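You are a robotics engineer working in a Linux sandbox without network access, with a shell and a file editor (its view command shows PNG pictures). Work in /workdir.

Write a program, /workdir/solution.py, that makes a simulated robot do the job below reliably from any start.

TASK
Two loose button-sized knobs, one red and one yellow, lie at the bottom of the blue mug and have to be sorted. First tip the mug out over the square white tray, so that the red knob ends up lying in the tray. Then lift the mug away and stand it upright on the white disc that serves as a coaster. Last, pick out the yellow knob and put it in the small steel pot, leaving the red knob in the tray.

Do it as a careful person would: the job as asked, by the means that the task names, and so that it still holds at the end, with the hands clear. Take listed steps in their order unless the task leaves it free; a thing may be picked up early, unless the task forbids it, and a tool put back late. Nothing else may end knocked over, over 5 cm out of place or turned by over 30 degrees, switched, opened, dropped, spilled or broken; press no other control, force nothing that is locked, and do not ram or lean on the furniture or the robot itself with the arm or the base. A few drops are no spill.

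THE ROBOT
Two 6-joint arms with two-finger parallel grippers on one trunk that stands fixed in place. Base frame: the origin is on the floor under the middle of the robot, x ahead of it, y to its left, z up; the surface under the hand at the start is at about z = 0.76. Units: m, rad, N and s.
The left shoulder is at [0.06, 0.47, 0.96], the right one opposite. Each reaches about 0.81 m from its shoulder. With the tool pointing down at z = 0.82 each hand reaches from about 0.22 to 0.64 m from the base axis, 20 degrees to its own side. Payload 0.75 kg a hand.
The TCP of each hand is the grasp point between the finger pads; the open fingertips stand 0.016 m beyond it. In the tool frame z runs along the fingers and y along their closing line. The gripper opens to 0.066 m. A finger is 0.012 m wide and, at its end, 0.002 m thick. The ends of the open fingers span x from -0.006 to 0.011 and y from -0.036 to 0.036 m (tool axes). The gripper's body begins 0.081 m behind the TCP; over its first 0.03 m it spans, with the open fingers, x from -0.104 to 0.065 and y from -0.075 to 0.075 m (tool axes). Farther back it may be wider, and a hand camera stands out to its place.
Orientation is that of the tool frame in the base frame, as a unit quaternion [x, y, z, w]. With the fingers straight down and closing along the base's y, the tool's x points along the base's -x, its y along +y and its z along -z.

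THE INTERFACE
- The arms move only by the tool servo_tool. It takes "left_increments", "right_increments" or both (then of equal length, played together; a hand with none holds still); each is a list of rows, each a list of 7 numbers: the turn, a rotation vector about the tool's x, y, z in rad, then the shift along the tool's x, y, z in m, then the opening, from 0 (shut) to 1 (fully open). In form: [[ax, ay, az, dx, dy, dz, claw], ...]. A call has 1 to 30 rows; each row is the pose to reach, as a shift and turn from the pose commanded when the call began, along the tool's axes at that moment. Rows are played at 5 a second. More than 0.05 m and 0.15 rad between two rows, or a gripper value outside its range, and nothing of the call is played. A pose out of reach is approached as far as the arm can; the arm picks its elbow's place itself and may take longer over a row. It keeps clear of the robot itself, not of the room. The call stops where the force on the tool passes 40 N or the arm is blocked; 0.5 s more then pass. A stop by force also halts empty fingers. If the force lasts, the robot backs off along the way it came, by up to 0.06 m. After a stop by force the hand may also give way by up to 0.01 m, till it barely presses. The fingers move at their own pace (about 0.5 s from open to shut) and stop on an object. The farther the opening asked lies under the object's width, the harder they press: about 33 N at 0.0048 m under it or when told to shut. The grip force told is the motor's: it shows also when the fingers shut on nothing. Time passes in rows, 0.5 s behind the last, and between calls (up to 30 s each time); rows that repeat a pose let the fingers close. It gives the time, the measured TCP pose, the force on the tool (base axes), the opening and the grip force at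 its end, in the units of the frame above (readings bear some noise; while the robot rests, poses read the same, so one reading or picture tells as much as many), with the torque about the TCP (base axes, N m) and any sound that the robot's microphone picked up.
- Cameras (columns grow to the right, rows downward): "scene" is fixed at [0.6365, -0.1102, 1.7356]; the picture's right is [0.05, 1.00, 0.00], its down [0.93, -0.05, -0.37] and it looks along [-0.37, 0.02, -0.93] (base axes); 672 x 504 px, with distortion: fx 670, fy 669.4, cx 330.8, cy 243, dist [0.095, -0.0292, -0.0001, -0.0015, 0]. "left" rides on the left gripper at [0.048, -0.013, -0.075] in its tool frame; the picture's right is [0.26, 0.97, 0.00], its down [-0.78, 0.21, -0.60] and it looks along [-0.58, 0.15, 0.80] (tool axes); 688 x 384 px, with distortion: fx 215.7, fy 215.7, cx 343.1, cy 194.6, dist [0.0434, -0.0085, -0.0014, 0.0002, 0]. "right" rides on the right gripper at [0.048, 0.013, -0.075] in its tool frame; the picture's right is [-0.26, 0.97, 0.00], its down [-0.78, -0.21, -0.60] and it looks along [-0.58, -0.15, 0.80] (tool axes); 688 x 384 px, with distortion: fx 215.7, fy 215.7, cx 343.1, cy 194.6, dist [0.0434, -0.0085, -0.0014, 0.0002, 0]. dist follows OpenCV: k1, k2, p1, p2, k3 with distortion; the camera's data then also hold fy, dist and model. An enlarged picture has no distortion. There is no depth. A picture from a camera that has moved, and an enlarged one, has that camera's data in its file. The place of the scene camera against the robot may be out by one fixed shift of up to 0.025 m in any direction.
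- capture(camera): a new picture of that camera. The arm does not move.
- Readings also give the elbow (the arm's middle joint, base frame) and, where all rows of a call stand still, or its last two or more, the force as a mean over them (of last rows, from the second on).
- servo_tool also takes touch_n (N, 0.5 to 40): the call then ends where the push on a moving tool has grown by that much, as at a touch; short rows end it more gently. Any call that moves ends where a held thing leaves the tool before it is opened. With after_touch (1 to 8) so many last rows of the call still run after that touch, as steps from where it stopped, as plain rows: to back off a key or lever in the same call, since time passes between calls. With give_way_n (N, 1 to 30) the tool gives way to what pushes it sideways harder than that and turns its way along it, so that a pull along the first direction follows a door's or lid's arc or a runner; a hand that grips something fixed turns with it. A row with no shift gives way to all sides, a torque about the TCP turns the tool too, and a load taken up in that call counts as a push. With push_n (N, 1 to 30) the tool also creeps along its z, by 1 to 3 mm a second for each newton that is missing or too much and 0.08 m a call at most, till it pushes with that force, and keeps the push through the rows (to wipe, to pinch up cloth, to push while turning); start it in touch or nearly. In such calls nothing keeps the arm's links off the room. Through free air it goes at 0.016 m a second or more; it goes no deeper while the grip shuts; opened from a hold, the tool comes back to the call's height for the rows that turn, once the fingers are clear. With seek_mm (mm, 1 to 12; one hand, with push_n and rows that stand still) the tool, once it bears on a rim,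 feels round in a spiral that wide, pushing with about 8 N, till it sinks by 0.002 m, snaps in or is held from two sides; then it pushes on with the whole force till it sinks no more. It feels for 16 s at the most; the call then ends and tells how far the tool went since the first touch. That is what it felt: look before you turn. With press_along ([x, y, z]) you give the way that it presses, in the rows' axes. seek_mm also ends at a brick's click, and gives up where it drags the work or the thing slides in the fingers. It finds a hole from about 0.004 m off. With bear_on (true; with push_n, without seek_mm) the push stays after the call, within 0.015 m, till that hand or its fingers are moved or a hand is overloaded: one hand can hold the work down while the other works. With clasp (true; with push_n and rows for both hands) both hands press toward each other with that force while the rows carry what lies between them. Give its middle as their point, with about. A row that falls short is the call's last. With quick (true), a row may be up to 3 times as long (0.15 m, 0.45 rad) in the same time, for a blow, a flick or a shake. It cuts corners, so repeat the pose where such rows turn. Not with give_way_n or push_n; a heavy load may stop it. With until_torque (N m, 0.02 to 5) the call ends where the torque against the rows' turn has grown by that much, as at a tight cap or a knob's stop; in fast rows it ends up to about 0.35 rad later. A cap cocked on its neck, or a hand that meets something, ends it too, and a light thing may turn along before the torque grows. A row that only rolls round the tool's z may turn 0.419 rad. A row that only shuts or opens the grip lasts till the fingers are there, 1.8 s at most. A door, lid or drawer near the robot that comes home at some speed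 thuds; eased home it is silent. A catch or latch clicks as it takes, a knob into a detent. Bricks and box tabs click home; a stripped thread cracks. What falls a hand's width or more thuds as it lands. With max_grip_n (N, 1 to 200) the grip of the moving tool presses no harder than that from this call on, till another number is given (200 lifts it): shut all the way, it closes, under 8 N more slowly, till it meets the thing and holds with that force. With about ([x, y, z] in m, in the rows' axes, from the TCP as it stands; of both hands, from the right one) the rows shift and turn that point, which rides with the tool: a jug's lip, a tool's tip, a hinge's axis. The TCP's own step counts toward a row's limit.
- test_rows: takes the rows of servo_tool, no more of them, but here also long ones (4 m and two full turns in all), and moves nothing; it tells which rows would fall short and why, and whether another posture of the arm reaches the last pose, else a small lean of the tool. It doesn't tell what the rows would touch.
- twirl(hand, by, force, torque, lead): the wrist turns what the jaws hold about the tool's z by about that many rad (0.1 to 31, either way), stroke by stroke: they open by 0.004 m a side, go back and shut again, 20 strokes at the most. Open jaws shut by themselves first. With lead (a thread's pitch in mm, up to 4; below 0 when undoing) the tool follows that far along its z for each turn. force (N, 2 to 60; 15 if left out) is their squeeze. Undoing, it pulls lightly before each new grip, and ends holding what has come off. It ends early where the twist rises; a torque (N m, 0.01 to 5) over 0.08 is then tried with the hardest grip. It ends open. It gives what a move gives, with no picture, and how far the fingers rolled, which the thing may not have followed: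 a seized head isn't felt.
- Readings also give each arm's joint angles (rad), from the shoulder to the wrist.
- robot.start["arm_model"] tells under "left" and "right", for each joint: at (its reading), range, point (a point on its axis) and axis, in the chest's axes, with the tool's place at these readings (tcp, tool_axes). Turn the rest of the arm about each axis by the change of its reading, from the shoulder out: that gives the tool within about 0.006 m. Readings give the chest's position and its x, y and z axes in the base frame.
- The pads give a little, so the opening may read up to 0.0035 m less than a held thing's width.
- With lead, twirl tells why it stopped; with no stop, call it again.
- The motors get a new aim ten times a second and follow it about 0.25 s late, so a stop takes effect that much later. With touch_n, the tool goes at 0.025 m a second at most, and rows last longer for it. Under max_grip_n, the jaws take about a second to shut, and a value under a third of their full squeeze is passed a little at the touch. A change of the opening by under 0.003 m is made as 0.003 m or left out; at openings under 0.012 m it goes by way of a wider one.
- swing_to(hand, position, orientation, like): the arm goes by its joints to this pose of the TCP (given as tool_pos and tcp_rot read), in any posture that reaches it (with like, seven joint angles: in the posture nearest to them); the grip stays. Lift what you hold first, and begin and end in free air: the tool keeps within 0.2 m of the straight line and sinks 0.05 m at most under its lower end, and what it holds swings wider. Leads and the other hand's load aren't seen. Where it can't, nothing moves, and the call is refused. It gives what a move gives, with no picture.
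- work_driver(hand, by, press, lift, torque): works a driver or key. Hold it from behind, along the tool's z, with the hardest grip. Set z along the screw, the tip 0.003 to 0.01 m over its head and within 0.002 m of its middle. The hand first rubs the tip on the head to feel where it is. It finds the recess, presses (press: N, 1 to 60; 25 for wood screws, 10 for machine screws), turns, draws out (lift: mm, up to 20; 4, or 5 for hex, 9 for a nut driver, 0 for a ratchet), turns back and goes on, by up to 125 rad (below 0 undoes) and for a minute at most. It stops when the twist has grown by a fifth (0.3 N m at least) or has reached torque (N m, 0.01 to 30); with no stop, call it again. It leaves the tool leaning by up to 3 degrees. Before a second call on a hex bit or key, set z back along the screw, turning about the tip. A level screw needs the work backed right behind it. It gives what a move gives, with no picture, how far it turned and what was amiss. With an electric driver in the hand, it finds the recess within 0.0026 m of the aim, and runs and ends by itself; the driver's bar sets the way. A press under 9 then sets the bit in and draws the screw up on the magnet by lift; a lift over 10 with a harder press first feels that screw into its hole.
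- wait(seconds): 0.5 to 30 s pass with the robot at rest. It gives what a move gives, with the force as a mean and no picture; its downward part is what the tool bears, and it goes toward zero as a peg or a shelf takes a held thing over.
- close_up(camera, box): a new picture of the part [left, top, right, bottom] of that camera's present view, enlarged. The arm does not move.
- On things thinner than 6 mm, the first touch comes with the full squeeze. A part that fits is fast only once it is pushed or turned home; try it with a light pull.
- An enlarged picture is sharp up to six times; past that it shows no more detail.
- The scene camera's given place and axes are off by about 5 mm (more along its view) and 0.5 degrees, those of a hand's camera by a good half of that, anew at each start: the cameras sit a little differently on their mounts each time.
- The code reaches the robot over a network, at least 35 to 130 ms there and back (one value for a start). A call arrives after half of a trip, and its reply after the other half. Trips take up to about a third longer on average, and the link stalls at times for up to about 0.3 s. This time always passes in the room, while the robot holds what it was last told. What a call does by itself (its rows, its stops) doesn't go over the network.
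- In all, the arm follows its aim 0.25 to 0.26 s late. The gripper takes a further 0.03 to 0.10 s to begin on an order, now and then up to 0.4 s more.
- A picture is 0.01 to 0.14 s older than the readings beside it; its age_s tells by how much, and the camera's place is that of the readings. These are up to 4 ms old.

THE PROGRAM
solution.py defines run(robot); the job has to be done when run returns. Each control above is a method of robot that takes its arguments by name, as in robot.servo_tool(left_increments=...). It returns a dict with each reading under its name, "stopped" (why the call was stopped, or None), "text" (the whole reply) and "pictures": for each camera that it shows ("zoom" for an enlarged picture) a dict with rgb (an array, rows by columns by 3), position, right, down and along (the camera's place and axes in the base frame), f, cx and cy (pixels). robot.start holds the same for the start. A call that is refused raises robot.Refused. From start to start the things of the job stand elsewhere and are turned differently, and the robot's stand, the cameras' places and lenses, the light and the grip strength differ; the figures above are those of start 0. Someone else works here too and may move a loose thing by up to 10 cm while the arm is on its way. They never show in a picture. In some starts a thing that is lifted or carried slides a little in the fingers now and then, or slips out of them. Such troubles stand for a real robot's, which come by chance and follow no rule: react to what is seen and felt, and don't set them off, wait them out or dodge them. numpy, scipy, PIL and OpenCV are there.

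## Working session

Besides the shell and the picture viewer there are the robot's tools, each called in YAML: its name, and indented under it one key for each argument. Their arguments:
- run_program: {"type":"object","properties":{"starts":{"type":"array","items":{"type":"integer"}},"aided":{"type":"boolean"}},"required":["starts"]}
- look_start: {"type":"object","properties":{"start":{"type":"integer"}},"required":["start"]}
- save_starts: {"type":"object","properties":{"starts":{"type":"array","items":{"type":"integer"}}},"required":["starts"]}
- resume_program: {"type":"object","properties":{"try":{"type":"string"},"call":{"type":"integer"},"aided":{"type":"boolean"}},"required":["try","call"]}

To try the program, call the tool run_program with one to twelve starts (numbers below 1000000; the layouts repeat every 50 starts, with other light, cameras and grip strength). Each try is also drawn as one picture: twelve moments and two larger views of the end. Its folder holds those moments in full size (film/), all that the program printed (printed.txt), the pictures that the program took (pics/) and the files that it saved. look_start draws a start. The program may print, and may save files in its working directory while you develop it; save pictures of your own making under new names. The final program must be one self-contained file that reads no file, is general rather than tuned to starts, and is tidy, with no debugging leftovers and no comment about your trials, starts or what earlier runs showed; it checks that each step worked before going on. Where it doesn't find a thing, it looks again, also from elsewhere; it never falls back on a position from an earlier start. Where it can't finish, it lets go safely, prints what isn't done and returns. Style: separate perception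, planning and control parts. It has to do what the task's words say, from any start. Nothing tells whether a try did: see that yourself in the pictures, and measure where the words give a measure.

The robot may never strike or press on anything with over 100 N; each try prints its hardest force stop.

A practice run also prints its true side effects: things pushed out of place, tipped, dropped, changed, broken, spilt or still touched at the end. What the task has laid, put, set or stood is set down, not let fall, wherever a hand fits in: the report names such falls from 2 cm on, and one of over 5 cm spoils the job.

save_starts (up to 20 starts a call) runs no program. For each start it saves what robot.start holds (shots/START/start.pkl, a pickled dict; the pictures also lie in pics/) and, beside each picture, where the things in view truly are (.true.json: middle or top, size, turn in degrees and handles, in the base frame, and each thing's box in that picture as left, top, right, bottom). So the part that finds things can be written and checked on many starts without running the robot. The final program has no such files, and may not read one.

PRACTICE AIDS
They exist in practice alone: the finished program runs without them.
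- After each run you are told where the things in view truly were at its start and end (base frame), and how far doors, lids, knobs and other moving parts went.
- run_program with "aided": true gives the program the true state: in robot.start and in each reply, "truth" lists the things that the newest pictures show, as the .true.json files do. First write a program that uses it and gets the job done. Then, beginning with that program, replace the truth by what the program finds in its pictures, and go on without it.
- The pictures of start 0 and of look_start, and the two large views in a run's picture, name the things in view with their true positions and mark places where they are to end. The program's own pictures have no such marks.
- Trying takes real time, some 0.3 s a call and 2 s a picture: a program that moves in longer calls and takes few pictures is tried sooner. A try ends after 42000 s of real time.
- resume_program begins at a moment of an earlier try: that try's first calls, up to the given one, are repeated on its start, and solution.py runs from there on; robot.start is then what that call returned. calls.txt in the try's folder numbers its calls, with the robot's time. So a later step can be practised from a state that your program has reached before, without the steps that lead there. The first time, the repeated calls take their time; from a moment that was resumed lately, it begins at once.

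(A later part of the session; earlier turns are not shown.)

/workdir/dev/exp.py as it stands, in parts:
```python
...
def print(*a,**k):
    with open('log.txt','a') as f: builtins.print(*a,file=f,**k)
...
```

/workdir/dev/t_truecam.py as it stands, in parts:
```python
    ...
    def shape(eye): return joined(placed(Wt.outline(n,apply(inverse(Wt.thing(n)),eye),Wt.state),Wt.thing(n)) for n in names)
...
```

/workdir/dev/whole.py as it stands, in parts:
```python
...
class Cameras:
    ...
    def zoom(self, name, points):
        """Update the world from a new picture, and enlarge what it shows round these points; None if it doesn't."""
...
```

run_program:
  starts: [2038,2003,2014,2018,2027,2031,2044,2049,2007,2041]

```text
start 2038: the program ran to its end; ended at 257 s after 150 calls; force stops 1, the hardest at 40 N; side effects: none; picture: runs/064_start2038/film.png
truly, at the start (base frame, m): mug middle [0.424, -0.393, 0.807], turned 138.0 degrees; badge tub middle [0.381, -0.15, 0.775], turned -96.0 degrees; spare knob middle [0.445, -0.412, 0.775], turned 138.0 degrees; badge tub top [0.381, -0.15, 0.763], turned -96.0 degrees; blank disc middle [0.43, 0.12, 0.761], turned -90.0 degrees; spare knob middle [0.429, -0.398, 0.775], turned 138.0 degrees; cleaning pot middle [0.276, 0.12, 0.803], turned 103.0 degrees; mixer sixth channel fader middle [0.554, -0.335, 0.829], slid to 0.0 (shut 0.0, open 0.066); mixer fifth channel fader middle [0.554, -0.281, 0.829], slid to 0.0 (shut 0.0, open 0.066); cassette recorder stop key middle [0.53, 0.043, 0.819], slid to -0.0 (shut 0.0, open 0.003); cassette recorder forward key middle [0.53, 0.074, 0.819], slid to -0.0 (shut 0.0, open 0.003); mixer fourth channel fader middle [0.554, -0.227, 0.829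], slid to 0.0 (shut 0.0, open 0.066); cassette recorder rewind key middle [0.53, 0.105, 0.819], slid to -0.0 (shut 0.0, open 0.003); mixer second channel fader middle [0.554, -0.119, 0.829], slid to 0.0 (shut 0.0, open 0.066); cassette recorder play key middle [0.53, 0.136, 0.819], slid to -0.0 (shut 0.0, open 0.003); mixer third channel fader middle [0.554, -0.173, 0.829], slid to 0.0 (shut 0.0, open 0.066)
truly, at the end (base frame, m): mug middle [0.413, 0.138, 0.809], turned 146.0 degrees; badge tub middle [0.381, -0.15, 0.775], turned -96.0 degrees; spare knob middle [0.368, -0.058, 0.773], turned -51.0 degrees; badge tub top [0.381, -0.15, 0.763], turned -96.0 degrees; blank disc middle [0.429, 0.119, 0.761], turned -89.0 degrees; spare knob middle [0.242, 0.118, 0.772], turned 148.0 degrees; cleaning pot middle [0.275, 0.119, 0.803], turned 103.0 degrees
truly, parts that move: mixer sixth channel fader slides from 0 (shut) to 66 (open) mm: 0 at the start, 0 to 0 on the way, 0 at the end; mixer fifth channel fader slides from 0 (shut) to 66 (open) mm: 0 at the start, 0 to 0 on the way, 0 at the end; cassette recorder stop key slides from 0 (shut) to 3 (open) mm: -0 at the start, -0 to -0 on the way, -0 at the end; cassette recorder forward key slides from 0 (shut) to 3 (open) mm: -0 at the start, -0 to -0 on the way, -0 at the end; mixer fourth channel fader slides from 0 (shut) to 66 (open) mm: 0 at the start, 0 to 0 on the way, 0 at the end; cassette recorder rewind key slides from 0 (shut) to 3 (open) mm: -0 at the start, -0 to -0 on the way, -0 at the end; mixer second channel fader slides from 0 (shut) to 66 (open) mm: 0 at the start, 0 to 0 on the way, 0 at the end; cassette recorder play key slides from 0 (shut) to 3 (open) mm: -0 at the start, -0 to -0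 on the way, -0 at the end

start 2003: the program ran to its end; ended at 265 s after 151 calls; force stops 0; side effects: none; picture: runs/064_start2003/film.png
truly, at the start (base frame, m): mug middle [0.444, -0.315, 0.807], turned 145.0 degrees; badge tub middle [0.355, -0.048, 0.775], turned 87.0 degrees; spare knob middle [0.468, -0.331, 0.775], turned 145.0 degrees; badge tub top [0.355, -0.048, 0.763], turned 87.0 degrees; blank disc middle [0.43, 0.241, 0.761], turned -89.0 degrees; spare knob middle [0.45, -0.319, 0.775], turned 145.0 degrees; cleaning pot middle [0.273, 0.147, 0.803], turned -177.0 degrees; cassette recorder stop key middle [0.53, 0.093, 0.819], slid to -0.0 (shut 0.0, open 0.003); cassette recorder forward key middle [0.53, 0.124, 0.819], slid to -0.0 (shut 0.0, open 0.003); cassette recorder rewind key middle [0.53, 0.155, 0.819], slid to -0.0 (shut 0.0, open 0.003); mixer sixth channel fader middle [0.554, -0.285, 0.829], slid to 0.0 (shut 0.0, open 0.066); mixer fifth channel fader middle [0.554, -0.231, 0.829], slid to 0.0 (shut 0.0, open 0.066); cassette recorder play key middle [0.53, 0.186, 0.819], slid to -0.0 (shut 0.0, open 0.003); mixer fourth channel fader middle [0.554, -0.177, 0.829], slid to 0.0 (shut 0.0, open 0.066); mixer second channel fader middle [0.554, -0.069, 0.829], slid to 0.0 (shut 0.0, open 0.066); cassette recorder record key middle [0.53, 0.217, 0.819], slid to -0.0 (shut 0.0, open 0.003)
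truly, at the end (base frame, m): mug middle [0.421, 0.257, 0.809], turned 110.0 degrees; badge tub middle [0.355, -0.048, 0.775], turned 87.0 degrees; spare knob middle [0.252, 0.042, 0.773], turned 1.0 degrees; badge tub top [0.355, -0.048, 0.763], turned 87.0 degrees; blank disc middle [0.433, 0.239, 0.761], turned -89.0 degrees; spare knob middle [0.251, 0.17, 0.773], turned 172.0 degrees; cleaning pot middle [0.273, 0.147, 0.803], turned -177.0 degrees
truly, parts that move: cassette recorder stop key slides from 0 (shut) to 3 (open) mm: -0 at the start, -0 to -0 on the way, -0 at the end; cassette recorder forward key slides from 0 (shut) to 3 (open) mm: -0 at the start, -0 to -0 on the way, -0 at the end; cassette recorder rewind key slides from 0 (shut) to 3 (open) mm: -0 at the start, -0 to -0 on the way, -0 at the end; mixer sixth channel fader slides from 0 (shut) to 66 (open) mm: 0 at the start, 0 to 0 on the way, 0 at the end; mixer fifth channel fader slides from 0 (shut) to 66 (open) mm: 0 at the start, 0 to 0 on the way, 0 at the end; cassette recorder play key slides from 0 (shut) to 3 (open) mm: -0 at the start, -0 to -0 on the way, -0 at the end; mixer fourth channel fader slides from 0 (shut) to 66 (open) mm: 0 at the start, 0 to 0 on the way, 0 at the end; mixer second channel fader slides from 0 (shut) to 66 (open) mm: 0 at the start, 0 to 0 on the way, 0 at the end
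Trying again: the mug slipped from the fingers.

start 2014: the program ran to its end; ended at 208 s after 130 calls; force stops 0; side effects: none; picture: runs/064_start2014/film.png
truly, at the start (base frame, m): mug middle [0.4, -0.201, 0.807], turned 40.0 degrees; badge tub middle [0.37, 0.01, 0.775], turned -90.0 degrees; spare knob middle [0.378, -0.219, 0.775], turned 40.0 degrees; badge tub top [0.37, 0.01, 0.763], turned -90.0 degrees; blank disc middle [0.43, 0.22, 0.761], turned -90.0 degrees; spare knob middle [0.394, -0.205, 0.775], turned 40.0 degrees; cleaning pot middle [0.31, 0.201, 0.803], turned -98.0 degrees; cassette recorder stop key middle [0.53, 0.143, 0.819], slid to -0.0 (shut 0.0, open 0.003); cassette recorder forward key middle [0.53, 0.174, 0.819], slid to -0.0 (shut 0.0, open 0.003); cassette recorder rewind key middle [0.53, 0.205, 0.819], slid to -0.0 (shut 0.0, open 0.003); cassette recorder play key middle [0.53, 0.236, 0.819], slid to -0.0 (shut 0.0, open 0.003); cassette recorder level knob middle [0.583, 0.149, 0.825], turned to 135.0 degrees (shut 0.0, open 270.0); mixer second channel fader middle [0.554, -0.019, 0.829], slid to 0.0 (shut 0.0, open 0.066); cassette recorder record key middle [0.53, 0.267, 0.819], slid to -0.0 (shut 0.0, open 0.003); mixer first channel fader middle [0.587, 0.035, 0.829], slid to 0.033 (shut 0.0, open 0.066); mixer third channel fader middle [0.554, -0.073, 0.829], slid to 0.0 (shut 0.0, open 0.066)
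truly, at the end (base frame, m): 
truly, parts that move: cassette recorder stop key slides from 0 (shut) to 3 (open) mm: -0 at the start, -0 to -0 on the way, -0 at the end; cassette recorder forward key slides from 0 (shut) to 3 (open) mm: -0 at the start, -0 to -0 on the way, -0 at the end; cassette recorder rewind key slides from 0 (shut) to 3 (open) mm: -0 at the start, -0 to -0 on the way, -0 at the end; cassette recorder play key slides from 0 (shut) to 3 (open) mm: -0 at the start, -0 to -0 on the way, -0 at the end; cassette recorder level knob turns from 0 (shut) to 270 (open) degrees: 135 at the start, 135 to 135 on the way, 135 at the end; mixer second channel fader slides from 0 (shut) to 66 (open) mm: 0 at the start, 0 to 0 on the way, 0 at the end; cassette recorder record key slides from 0 (shut) to 3 (open) mm: -0 at the start, -0 to -0 on the way, -0 at the end; mixer first channel fader slides from 0 (shut) to 66 (open) mm: 33 at the start, 33 to 33 on the way, 33 at the end

start 2018: the program ran to its end; ended at 249 s after 139 calls; force stops 0; side effects: none; picture: runs/064_start2018/film.png
truly, at the start (base frame, m): mug middle [0.39, -0.281, 0.807], turned 37.0 degrees; badge tub middle [0.37, -0.04, 0.775], turned -90.0 degrees; spare knob middle [0.367, -0.299, 0.775], turned 37.0 degrees; badge tub top [0.37, -0.04, 0.763], turned -90.0 degrees; blank disc middle [0.43, 0.17, 0.761], turned -90.0 degrees; spare knob middle [0.385, -0.286, 0.775], turned 37.0 degrees; cleaning pot middle [0.302, 0.155, 0.803], turned 72.0 degrees; cassette recorder stop key middle [0.53, 0.093, 0.819], slid to -0.0 (shut 0.0, open 0.003); cassette recorder forward key middle [0.53, 0.124, 0.819], slid to -0.0 (shut 0.0, open 0.003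); cassette recorder rewind key middle [0.53, 0.155, 0.819], slid to -0.0 (shut 0.0, open 0.003); cassette recorder play key middle [0.53, 0.186, 0.819], slid to -0.0 (shut 0.0, open 0.003); mixer second channel fader middle [0.554, -0.069, 0.829], slid to 0.0 (shut 0.0, open 0.066); cassette recorder level knob middle [0.583, 0.099, 0.825], turned to 135.0 degrees (shut 0.0, open 270.0); mixer first channel fader middle [0.587, -0.015, 0.829], slid to 0.033 (shut 0.0, open 0.066); cassette recorder record key middle [0.53, 0.217, 0.819], slid to -0.0 (shut 0.0, open 0.003); mixer third channel fader middle [0.554, -0.123, 0.829], slid to 0.0 (shut 0.0, open 0.066)
truly, at the end (base frame, m): mug middle [0.411, 0.173, 0.809], turned 158.0 degrees; badge tub middle [0.37, -0.04, 0.775], turned -90.0 degrees; spare knob middle [0.274, -0.144, 0.773], turned -132.0 degrees; badge tub top [0.37, -0.04, 0.763], turned -90.0 degrees; blank disc middle [0.431, 0.169, 0.761], turned -90.0 degrees; spare knob middle [0.28, 0.174, 0.772], turned 54.0 degrees; cleaning pot middle [0.302, 0.154, 0.803], turned 71.0 degrees
truly, parts that move: cassette recorder stop key slides from 0 (shut) to 3 (open) mm: -0 at the start, -0 to -0 on the way, -0 at the end; cassette recorder forward key slides from 0 (shut) to 3 (open) mm: -0 at the start, -0 to -0 on the way, -0 at the end; cassette recorder rewind key slides from 0 (shut) to 3 (open) mm: -0 at the start, -0 to -0 on the way, -0 at the end; cassette recorder play key slides from 0 (shut) to 3 (open) mm: -0 at the start, -0 to -0 on the way, -0 at the end; mixer second channel fader slides from 0 (shut) to 66 (open) mm: 0 at the start, 0 to 0 on the way, 0 at the end; cassette recorder level knob turns from 0 (shut) to 270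 (open) degrees: 135 at the start, 135 to 135 on the way, 135 at the end; mixer first channel fader slides from 0 (shut) to 66 (open) mm: 33 at the start, 33 to 33 on the way, 33 at the end; cassette recorder record key slides from 0 (shut) to 3 (open) mm: -0 at the start, -0 to -0 on the way, -0 at the end

start 2027: the program ran to its end; ended at 243 s after 135 calls; force stops 0; side effects: none; picture: runs/064_start2027/film.png
truly, at the start (base frame, m): mug middle [0.389, -0.276, 0.807], turned -169.0 degrees; badge tub middle [0.333, -0.066, 0.775], turned -2.0 degrees; spare knob middle [0.418, -0.27, 0.775], turned -169.0 degrees; badge tub top [0.333, -0.066, 0.763], turned -2.0 degrees; blank disc middle [0.43, 0.12, 0.761], turned -90.0 degrees; spare knob middle [0.396, -0.274, 0.775], turned -169.0 degrees; cleaning pot middle [0.303, 0.235, 0.803], turned 22.0 degrees; cassette recorder stop key middle [0.53, 0.043, 0.819], slid to -0.0 (shut 0.0, open 0.003); cassette recorder forward key middle [0.53, 0.074, 0.819], slid to -0.0 (shut 0.0, open 0.003); cassette recorder rewind key middle [0.53, 0.105, 0.819], slid to -0.0 (shut 0.0, open 0.003); cassette recorder play key middle [0.53, 0.136, 0.819], slid to -0.0 (shut 0.0, open 0.003); cassette recorder record key middle [0.53, 0.167, 0.819], slid to -0.0 (shut 0.0, open 0.003); cassette recorder level knob middle [0.583, 0.049, 0.825], turned to 135.0 degrees (shut 0.0, open 270.0); mixer first channel fader middle [0.587, -0.065, 0.829], slid to 0.033 (shut 0.0, open 0.066); mixer second channel fader middle [0.554, -0.119, 0.829], slid to 0.0 (shut 0.0, open 0.066); cell tester test key middle [0.532, 0.242, 0.799], slid to -0.0 (shut 0.0, open 0.003)
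truly, at the end (base frame, m): mug middle [0.429, 0.129, 0.809], turned 90.0 degrees; badge tub middle [0.333, -0.066, 0.775], turned -2.0 degrees; spare knob middle [0.323, -0.075, 0.773], turned -152.0 degrees; badge tub top [0.333, -0.066, 0.763], turned -2.0 degrees; blank disc middle [0.429, 0.117, 0.761], turned -90.0 degrees; spare knob middle [0.276, 0.255, 0.773], turned 52.0 degrees; cleaning pot middle [0.302, 0.235, 0.803], turned 22.0 degrees
truly, parts that move: cassette recorder stop key slides from 0 (shut) to 3 (open) mm: -0 at the start, -0 to -0 on the way, -0 at the end; cassette recorder forward key slides from 0 (shut) to 3 (open) mm: -0 at the start, -0 to -0 on the way, -0 at the end; cassette recorder rewind key slides from 0 (shut) to 3 (open) mm: -0 at the start, -0 to -0 on the way, -0 at the end; cassette recorder play key slides from 0 (shut) to 3 (open) mm: -0 at the start, -0 to -0 on the way, -0 at the end; cassette recorder record key slides from 0 (shut) to 3 (open) mm: -0 at the start, -0 to -0 on the way, -0 at the end; cassette recorder level knob turns from 0 (shut) to 270 (open) degrees: 135 at the start, 135 to 135 on the way, 135 at the end; mixer first channel fader slides from 0 (shut) to 66 (open) mm: 33 at the start, 33 to 33 on the way, 33 at the end; mixer second channel fader slides from 0 (shut) to 66 (open) mm: 0 at the start, 0 to 0 on the way, 0 at the end

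start 2031: the program ran to its end; ended at 233 s after 137 calls; force stops 0; side effects: none; picture: runs/064_start2031/film.png
truly, at the start (base frame, m): mug middle [0.336, -0.283, 0.807], turned -126.0 degrees; badge tub middle [0.37, -0.04, 0.775], turned -90.0 degrees; spare knob middle [0.353, -0.259, 0.775], turned -126.0 degrees; badge tub top [0.37, -0.04, 0.763], turned -90.0 degrees; blank disc middle [0.43, 0.17, 0.761], turned -90.0 degrees; spare knob middle [0.34, -0.277, 0.775], turned -126.0 degrees; cleaning pot middle [0.285, 0.146, 0.803], turned 9.0 degrees; cassette recorder stop key middle [0.53, 0.093, 0.819], slid to -0.0 (shut 0.0, open 0.003); cassette recorder forward key middle [0.53, 0.124, 0.819], slid to -0.0 (shut 0.0, open 0.003); cassette recorder rewind key middle [0.53, 0.155, 0.819], slid to -0.0 (shut 0.0, open 0.003); cassette recorder play key middle [0.53, 0.186, 0.819], slid to -0.0 (shut 0.0, open 0.003); mixer second channel fader middle [0.554, -0.069, 0.829], slid to 0.0 (shut 0.0, open 0.066); cassette recorder level knob middle [0.583, 0.099, 0.825], turned to 135.0 degrees (shut 0.0, open 270.0); mixer first channel fader middle [0.587, -0.015, 0.829], slid to 0.033 (shut 0.0, open 0.066); cassette recorder record key middle [0.53, 0.217, 0.819], slid to -0.0 (shut 0.0, open 0.003); mixer third channel fader middle [0.554, -0.123, 0.829], slid to 0.0 (shut 0.0, open 0.066)
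truly, at the end (base frame, m): mug middle [0.416, 0.177, 0.809], turned 142.0 degrees; badge tub middle [0.37, -0.04, 0.775], turned -90.0 degrees; spare knob middle [0.303, 0.02, 0.772], turned 60.0 degrees; badge tub top [0.37, -0.04, 0.763], turned -90.0 degrees; blank disc middle [0.431, 0.169, 0.761], turned -90.0 degrees; spare knob middle [0.253, 0.155, 0.773], turned 12.0 degrees; cleaning pot middle [0.285, 0.146, 0.803], turned 9.0 degrees
truly, parts that move: cassette recorder stop key slides from 0 (shut) to 3 (open) mm: -0 at the start, -0 to -0 on the way, -0 at the end; cassette recorder forward key slides from 0 (shut) to 3 (open) mm: -0 at the start, -0 to -0 on the way, -0 at the end; cassette recorder rewind key slides from 0 (shut) to 3 (open) mm: -0 at the start, -0 to -0 on the way, -0 at the end; cassette recorder play key slides from 0 (shut) to 3 (open) mm: -0 at the start, -0 to -0 on the way, -0 at the end; mixer second channel fader slides from 0 (shut) to 66 (open) mm: 0 at the start, 0 to 0 on the way, 0 at the end; cassette recorder level knob turns from 0 (shut) to 270 (open) degrees: 135 at the start, 135 to 135 on the way, 135 at the end; mixer first channel fader slides from 0 (shut) to 66 (open) mm: 33 at the start, 33 to 33 on the way, 33 at the end; cassette recorder record key slides from 0 (shut) to 3 (open) mm: -0 at the start, -0 to -0 on the way, -0 at the end

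start 2044: the program ran to its end; ended at 214 s after 131 calls; force stops 0; side effects: none; picture: runs/064_start2044/film.png
truly, at the start (base frame, m): mug middle [0.367, -0.239, 0.807], turned 27.0 degrees; badge tub middle [0.37, -0.04, 0.775], turned -90.0 degrees; spare knob middle [0.341, -0.252, 0.775], turned 27.0 degrees; badge tub top [0.37, -0.04, 0.763], turned -90.0 degrees; blank disc middle [0.415, 0.287, 0.761], turned 165.0 degrees; spare knob middle [0.361, -0.242, 0.775], turned 27.0 degrees; cleaning pot middle [0.271, 0.175, 0.803], turned 92.0 degrees; cassette recorder stop key middle [0.53, 0.093, 0.819], slid to -0.0 (shut 0.0, open 0.003); cassette recorder forward key middle [0.53, 0.124, 0.819], slid to -0.0 (shut 0.0, open 0.003); cassette recorder rewind key middle [0.53, 0.155, 0.819], slid to -0.0 (shut 0.0, open 0.003); cassette recorder play key middle [0.53, 0.186, 0.819], slid to -0.0 (shut 0.0, open 0.003); cassette recorder record key middle [0.53, 0.217, 0.819], slid to -0.0 (shut 0.0, open 0.003); cassette recorder level knob middle [0.583, 0.099, 0.825], turned to 135.0 degrees (shut 0.0, open 270.0); mixer fifth channel fader middle [0.554, -0.231, 0.829], slid to 0.0 (shut 0.0, open 0.066); mixer fourth channel fader middle [0.554, -0.177, 0.829], slid to 0.0 (shut 0.0, open 0.066); mixer sixth channel fader middle [0.554, -0.285, 0.829], slid to 0.0 (shut 0.0, open 0.066)
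truly, at the end (base frame, m): mug middle [0.403, 0.297, 0.809], turned 126.0 degrees; badge tub middle [0.37, -0.04, 0.775], turned -90.0 degrees; spare knob middle [0.371, -0.049, 0.773], turned -165.0 degrees; badge tub top [0.37, -0.04, 0.763], turned -90.0 degrees; blank disc middle [0.415, 0.287, 0.761], turned 165.0 degrees; spare knob middle [0.269, 0.175, 0.772], turned 169.0 degrees; cleaning pot middle [0.271, 0.175, 0.803], turned 92.0 degrees
truly, parts that move: cassette recorder stop key slides from 0 (shut) to 3 (open) mm: -0 at the start, -0 to -0 on the way, -0 at the end; cassette recorder forward key slides from 0 (shut) to 3 (open) mm: -0 at the start, -0 to -0 on the way, -0 at the end; cassette recorder rewind key slides from 0 (shut) to 3 (open) mm: -0 at the start, -0 to -0 on the way, -0 at the end; cassette recorder play key slides from 0 (shut) to 3 (open) mm: -0 at the start, -0 to -0 on the way, -0 at the end; cassette recorder record key slides from 0 (shut) to 3 (open) mm: -0 at the start, -0 to -0 on the way, -0 at the end; cassette recorder level knob turns from 0 (shut) to 270 (open) degrees: 135 at the start, 135 to 135 on the way, 135 at the end; mixer fifth channel fader slides from 0 (shut) to 66 (open) mm: 0 at the start, 0 to 0 on the way, 0 at the end; mixer fourth channel fader slides from 0 (shut) to 66 (open) mm: 0 at the start, 0 to 0 on the way, 0 at the end

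start 2049: the program ran to its end; ended at 226 s after 137 calls; force stops 0; side effects: none; picture: runs/064_start2049/film.png
truly, at the start (base frame, m): mug middle [0.48, -0.439, 0.807], turned -29.0 degrees; badge tub middle [0.375, -0.18, 0.775], turned -172.0 degrees; spare knob middle [0.454, -0.425, 0.775], turned -29.0 degrees; badge tub top [0.375, -0.18, 0.763], turned -172.0 degrees; blank disc middle [0.48, 0.02, 0.761], turned -90.0 degrees; spare knob middle [0.474, -0.435, 0.775], turned -29.0 degrees; cleaning pot middle [0.406, 0.151, 0.803], turned -137.0 degrees; mixer sixth channel fader middle [0.604, -0.435, 0.829], slid to 0.0 (shut 0.0, open 0.066); mixer fifth channel fader middle [0.604, -0.381, 0.829], slid to 0.0 (shut 0.0, open 0.066); desk headphones lead middle [0.483, 0.583, 0.763]; mixer fourth channel fader middle [0.604, -0.327, 0.829], slid to 0.0 (shut 0.0, open 0.066); desk headphones middle [0.52, 0.63, 0.797], turned 90.0 degrees; mixer third channel fader middle [0.604, -0.273, 0.829], slid to 0.0 (shut 0.0, open 0.066); mixer main fader middle [0.67, -0.518, 0.829], slid to 0.066 (shut 0.0, open 0.066); mixer second channel fader middle [0.604, -0.219, 0.829], slid to 0.0 (shut 0.0, open 0.066); drum machine first step key middle [0.579, -0.646, 0.808], slid to -0.0 (shut 0.0, open 0.003)
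truly, at the end (base frame, m): mug middle [0.487, 0.029, 0.809], turned 61.0 degrees; badge tub middle [0.373, -0.18, 0.775], turned -171.0 degrees; spare knob middle [0.286, -0.108, 0.773], turned -37.0 degrees; badge tub top [0.373, -0.18, 0.763], turned -171.0 degrees; blank disc middle [0.48, 0.017, 0.761], turned -90.0 degrees; spare knob middle [0.39, 0.176, 0.772], turned 79.0 degrees; cleaning pot middle [0.406, 0.151, 0.803], turned -137.0 degrees
truly, parts that move: mixer sixth channel fader slides from 0 (shut) to 66 (open) mm: 0 at the start, 0 to 0 on the way, 0 at the end; mixer fifth channel fader slides from 0 (shut) to 66 (open) mm: 0 at the start, 0 to 0 on the way, 0 at the end; mixer fourth channel fader slides from 0 (shut) to 66 (open) mm: 0 at the start, 0 to 0 on the way, 0 at the end; mixer third channel fader slides from 0 (shut) to 66 (open) mm: 0 at the start, 0 to 0 on the way, 0 at the end; mixer main fader slides from 0 (shut) to 66 (open) mm: 66 at the start, 66 to 66 on the way, 66 at the end; mixer second channel fader slides from 0 (shut) to 66 (open) mm: 0 at the start, 0 to 0 on the way, 0 at the end; drum machine first step key slides from 0 (shut) to 3 (open) mm: -0 at the start, -0 to -0 on the way, -0 at the end; mixer sixth channel mute switch turns from -7 (shut) to 7 (open) degrees: -7 at the start, -7 to -7 on the way, -7 at the end

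start 2007: the program ran to its end; ended at 236 s after 144 calls; force stops 0; side effects: none; picture: runs/064_start2007/film.png
truly, at the start (base frame, m): mug middle [0.362, -0.306, 0.807], turned -78.0 degrees; badge tub middle [0.367, -0.096, 0.775], turned 89.0 degrees; spare knob middle [0.356, -0.277, 0.775], turned -78.0 degrees; badge tub top [0.367, -0.096, 0.763], turned 89.0 degrees; blank disc middle [0.43, 0.17, 0.761], turned -90.0 degrees; spare knob middle [0.36, -0.299, 0.775], turned -78.0 degrees; cleaning pot middle [0.333, 0.298, 0.803], turned 28.0 degrees; cassette recorder stop key middle [0.53, 0.093, 0.819], slid to -0.0 (shut 0.0, open 0.003); cassette recorder forward key middle [0.53, 0.124, 0.819], slid to -0.0 (shut 0.0, open 0.003); cassette recorder rewind key middle [0.53, 0.155, 0.819], slid to -0.0 (shut 0.0, open 0.003); cassette recorder play key middle [0.53, 0.186, 0.819], slid to -0.0 (shut 0.0, open 0.003); cassette recorder level knob middle [0.583, 0.099, 0.825], turned to 135.0 degrees (shut 0.0, open 270.0); mixer second channel fader middle [0.554, -0.069, 0.829], slid to 0.0 (shut 0.0, open 0.066); cassette recorder record key middle [0.53, 0.217, 0.819], slid to -0.0 (shut 0.0, open 0.003); mixer first channel fader middle [0.587, -0.015, 0.829], slid to 0.033 (shut 0.0, open 0.066); mixer third channel fader middle [0.554, -0.123, 0.829], slid to 0.0 (shut 0.0, open 0.066)
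truly, at the end (base frame, m): mug middle [0.422, 0.179, 0.809], turned 121.0 degrees; badge tub middle [0.367, -0.096, 0.775], turned 89.0 degrees; spare knob middle [0.315, -0.092, 0.773], turned -96.0 degrees; badge tub top [0.367, -0.096, 0.763], turned 89.0 degrees; blank disc middle [0.432, 0.168, 0.761], turned -90.0 degrees; spare knob middle [0.332, 0.294, 0.773], turned -90.0 degrees; cleaning pot middle [0.334, 0.297, 0.803], turned 28.0 degrees
truly, parts that move: cassette recorder stop key slides from 0 (shut) to 3 (open) mm: -0 at the start, -0 to -0 on the way, -0 at the end; cassette recorder forward key slides from 0 (shut) to 3 (open) mm: -0 at the start, -0 to -0 on the way, -0 at the end; cassette recorder rewind key slides from 0 (shut) to 3 (open) mm: -0 at the start, -0 to -0 on the way, -0 at the end; cassette recorder play key slides from 0 (shut) to 3 (open) mm: -0 at the start, -0 to -0 on the way, -0 at the end; cassette recorder level knob turns from 0 (shut) to 270 (open) degrees: 135 at the start, 135 to 135 on the way, 135 at the end; mixer second channel fader slides from 0 (shut) to 66 (open) mm: 0 at the start, 0 to 0 on the way, 0 at the end; cassette recorder record key slides from 0 (shut) to 3 (open) mm: -0 at the start, -0 to -0 on the way, -0 at the end; mixer first channel fader slides from 0 (shut) to 66 (open) mm: 33 at the start, 33 to 33 on the way, 33 at the end

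start 2041: the program ran to its end; ended at 211 s after 127 calls; force stops 0; side effects: none; picture: runs/064_start2041/film.png
truly, at the start (base frame, m): mug middle [0.402, -0.214, 0.807], turned -36.0 degrees; badge tub middle [0.37, 0.01, 0.775], turned -90.0 degrees; spare knob middle [0.379, -0.197, 0.775], turned -36.0 degrees; badge tub top [0.37, 0.01, 0.763], turned -90.0 degrees; blank disc middle [0.43, 0.22, 0.761], turned -90.0 degrees; spare knob middle [0.397, -0.209, 0.775], turned -36.0 degrees; cleaning pot middle [0.287, 0.241, 0.803], turned 24.0 degrees; mixer fourth channel fader middle [0.554, -0.127, 0.829], slid to 0.0 (shut 0.0, open 0.066); mixer fifth channel fader middle [0.554, -0.181, 0.829], slid to 0.0 (shut 0.0, open 0.066); mixer third channel fader middle [0.554, -0.073, 0.829], slid to 0.0 (shut 0.0, open 0.066); mixer sixth channel fader middle [0.554, -0.235, 0.829], slid to 0.0 (shut 0.0, open 0.066); mixer second channel fader middle [0.554, -0.019, 0.829], slid to 0.0 (shut 0.0, open 0.066); cassette recorder stop key middle [0.53, 0.143, 0.819], slid to -0.0 (shut 0.0, open 0.003); cassette recorder forward key middle [0.53, 0.174, 0.819], slid to -0.0 (shut 0.0, open 0.003); mixer first channel fader middle [0.587, 0.035, 0.829], slid to 0.033 (shut 0.0, open 0.066); cassette recorder rewind key middle [0.53, 0.205, 0.819], slid to -0.0 (shut 0.0, open 0.003)
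truly, at the end (base frame, m): mug middle [0.428, 0.227, 0.809], turned 118.0 degrees; badge tub middle [0.371, 0.009, 0.775], turned -90.0 degrees; spare knob middle [0.31, 0.029, 0.773], turned 62.0 degrees; badge tub top [0.371, 0.009, 0.763], turned -90.0 degrees; blank disc middle [0.43, 0.219, 0.761], turned -90.0 degrees; spare knob middle [0.268, 0.22, 0.772], turned 96.0 degrees; cleaning pot middle [0.287, 0.241, 0.803], turned 24.0 degrees
truly, parts that move: mixer fourth channel fader slides from 0 (shut) to 66 (open) mm: 0 at the start, 0 to 0 on the way, 0 at the end; mixer fifth channel fader slides from 0 (shut) to 66 (open) mm: 0 at the start, 0 to 0 on the way, 0 at the end; mixer third channel fader slides from 0 (shut) to 66 (open) mm: 0 at the start, 0 to 0 on the way, 0 at the end; mixer sixth channel fader slides from 0 (shut) to 66 (open) mm: 0 at the start, 0 to 0 on the way, 0 at the end; mixer second channel fader slides from 0 (shut) to 66 (open) mm: 0 at the start, 0 to 0 on the way, 0 at the end; cassette recorder stop key slides from 0 (shut) to 3 (open) mm: -0 at the start, -0 to -0 on the way, -0 at the end; cassette recorder forward key slides from 0 (shut) to 3 (open) mm: -0 at the start, -0 to -0 on the way, -0 at the end; mixer first channel fader slides from 0 (shut) to 66 (open) mm: 33 at the start, 33 to 33 on the way, 33 at the end
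```

View /workdir/runs/064_start2014/film.png

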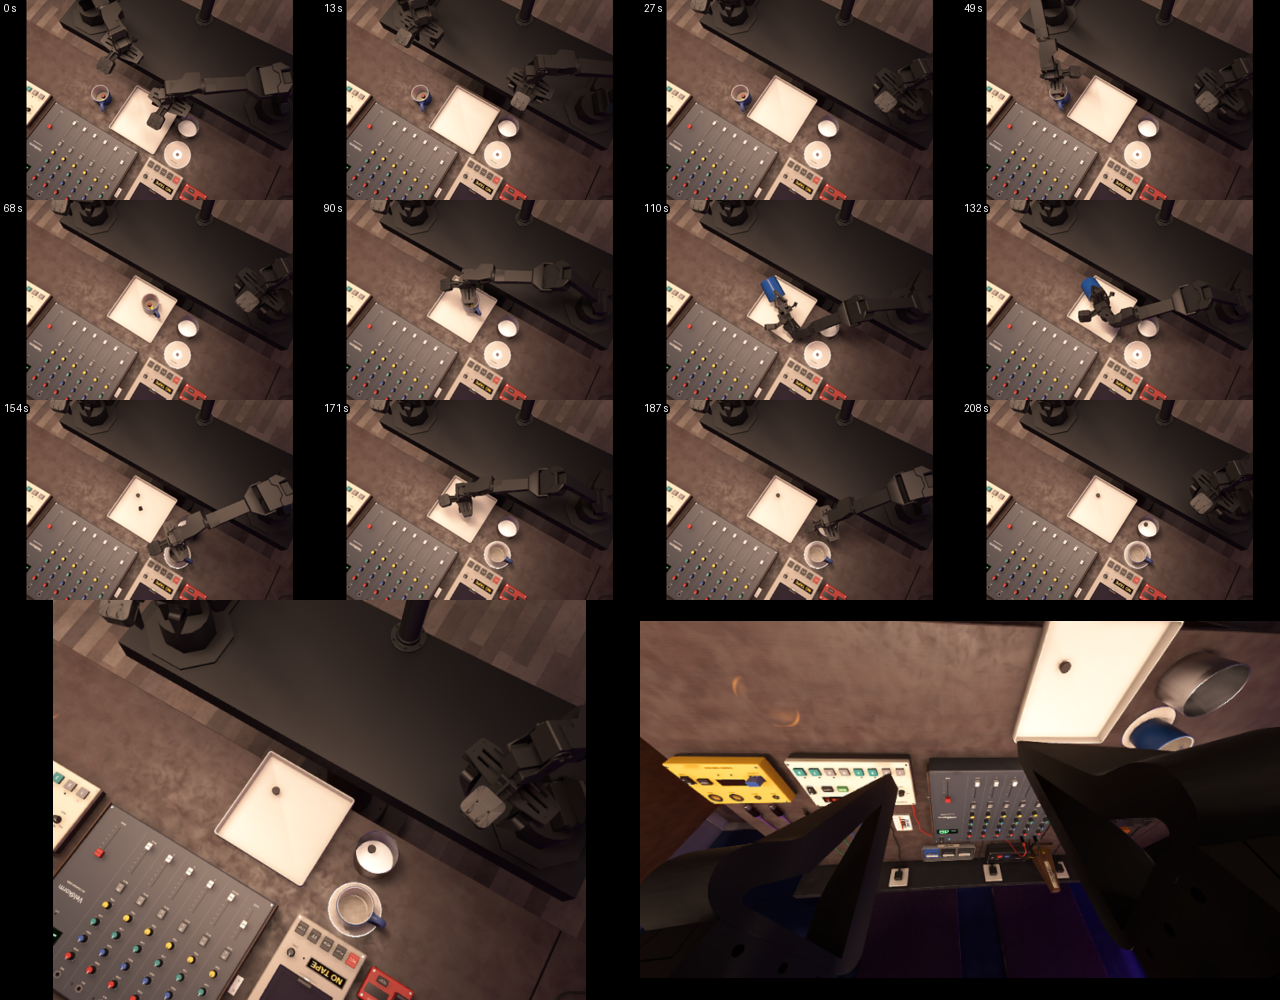

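View /workdir/runs/064_start2003/film.png

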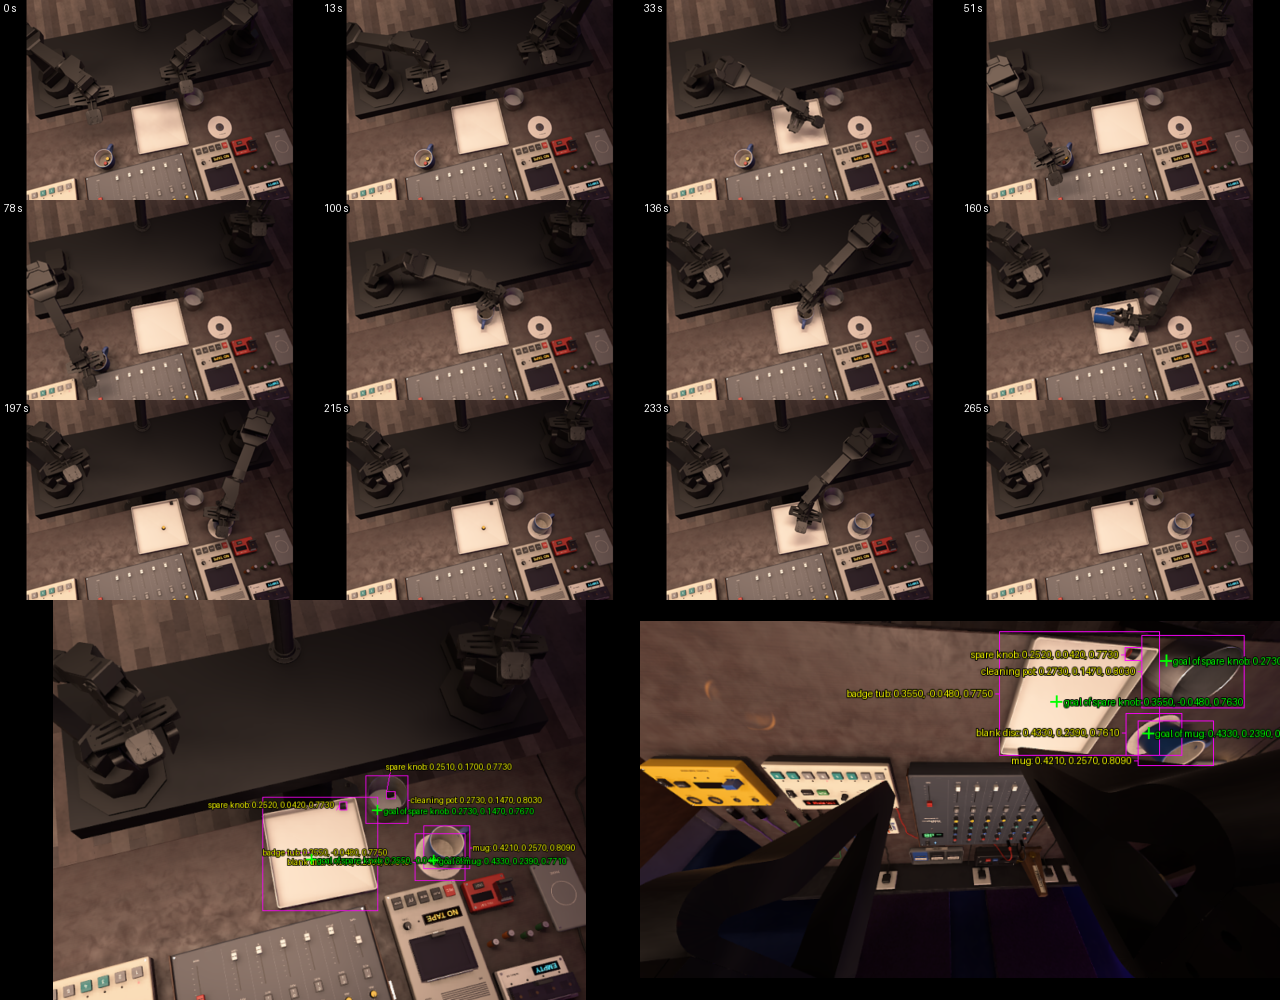

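```bash
cd /workdir && ls runs/064_start2014 runs/064_start2014/film; ls runs/064_start2014/pics | tail -12; tail -12 runs/064_start2014/calls.txt | cut -c1-200; cat runs/064_start2014/printed.txt
```

```text
runs/064_start2014:
calls.txt
film
film.png
pics
printed.txt
solution.py

runs/064_start2014/film:
00_0s.png
01_13s.png
02_27s.png
03_49s.png
04_68s.png
05_90s.png
06_110s.png
07_132s.png
08_154s.png
09_171s.png
10_187s.png
11_208s.png
143_zoom.json
143_zoom.png
144_scene.json
144_scene.png
145_zoom.json
145_zoom.png
147_left.json
147_left.png
149_left.json
149_left.png
150_zoom.json
150_zoom.png
119 194.6 s capture
120 194.9 s close_up
121 195.0 s capture
122 196.0 s close_up
123 196.2 s capture
124 196.4 s close_up
125 199.7 s servo_tool
126 199.7 s capture
127 202.5 s servo_tool
128 202.5 s capture
129 203.3 s close_up
130 207.6 s servo_tool
```

```bash
cd /workdir && python3 - <<'EOF'
import cv2,numpy as np,glob
d='runs/064_start2014/pics/'
Z=sorted(glob.glob(d+'*zoom.png'));print([z[-12:] for z in Z])
ims=[]
for z in Z[-12:]:
    im=cv2.imread(z);im=(255*(im/255.)**.6).astype('uint8');s=min(420/im.shape[1],300/im.shape[0]);im=cv2.resize(im,None,fx=s,fy=s,interpolation=cv2.INTER_AREA)
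    c=np.zeros((300,420,3),'uint8');c[:im.shape[0],:im.shape[1]]=im;cv2.putText(c,z[-12:-9],(4,18),0,.6,(0,255,0),2);ims.append(c)
while len(ims)%3: ims.append(ims[0]*0)
cv2.imwrite('/tmp/z2014.png',np.vstack([np.hstack(ims[i:i+3]) for i in range(0,len(ims),3)]))
EOF
```

```text
['095_zoom.png', '113_zoom.png', '115_zoom.png', '117_zoom.png', '120_zoom.png', '141_zoom.png', '143_zoom.png', '145_zoom.png', '150_zoom.png']
```

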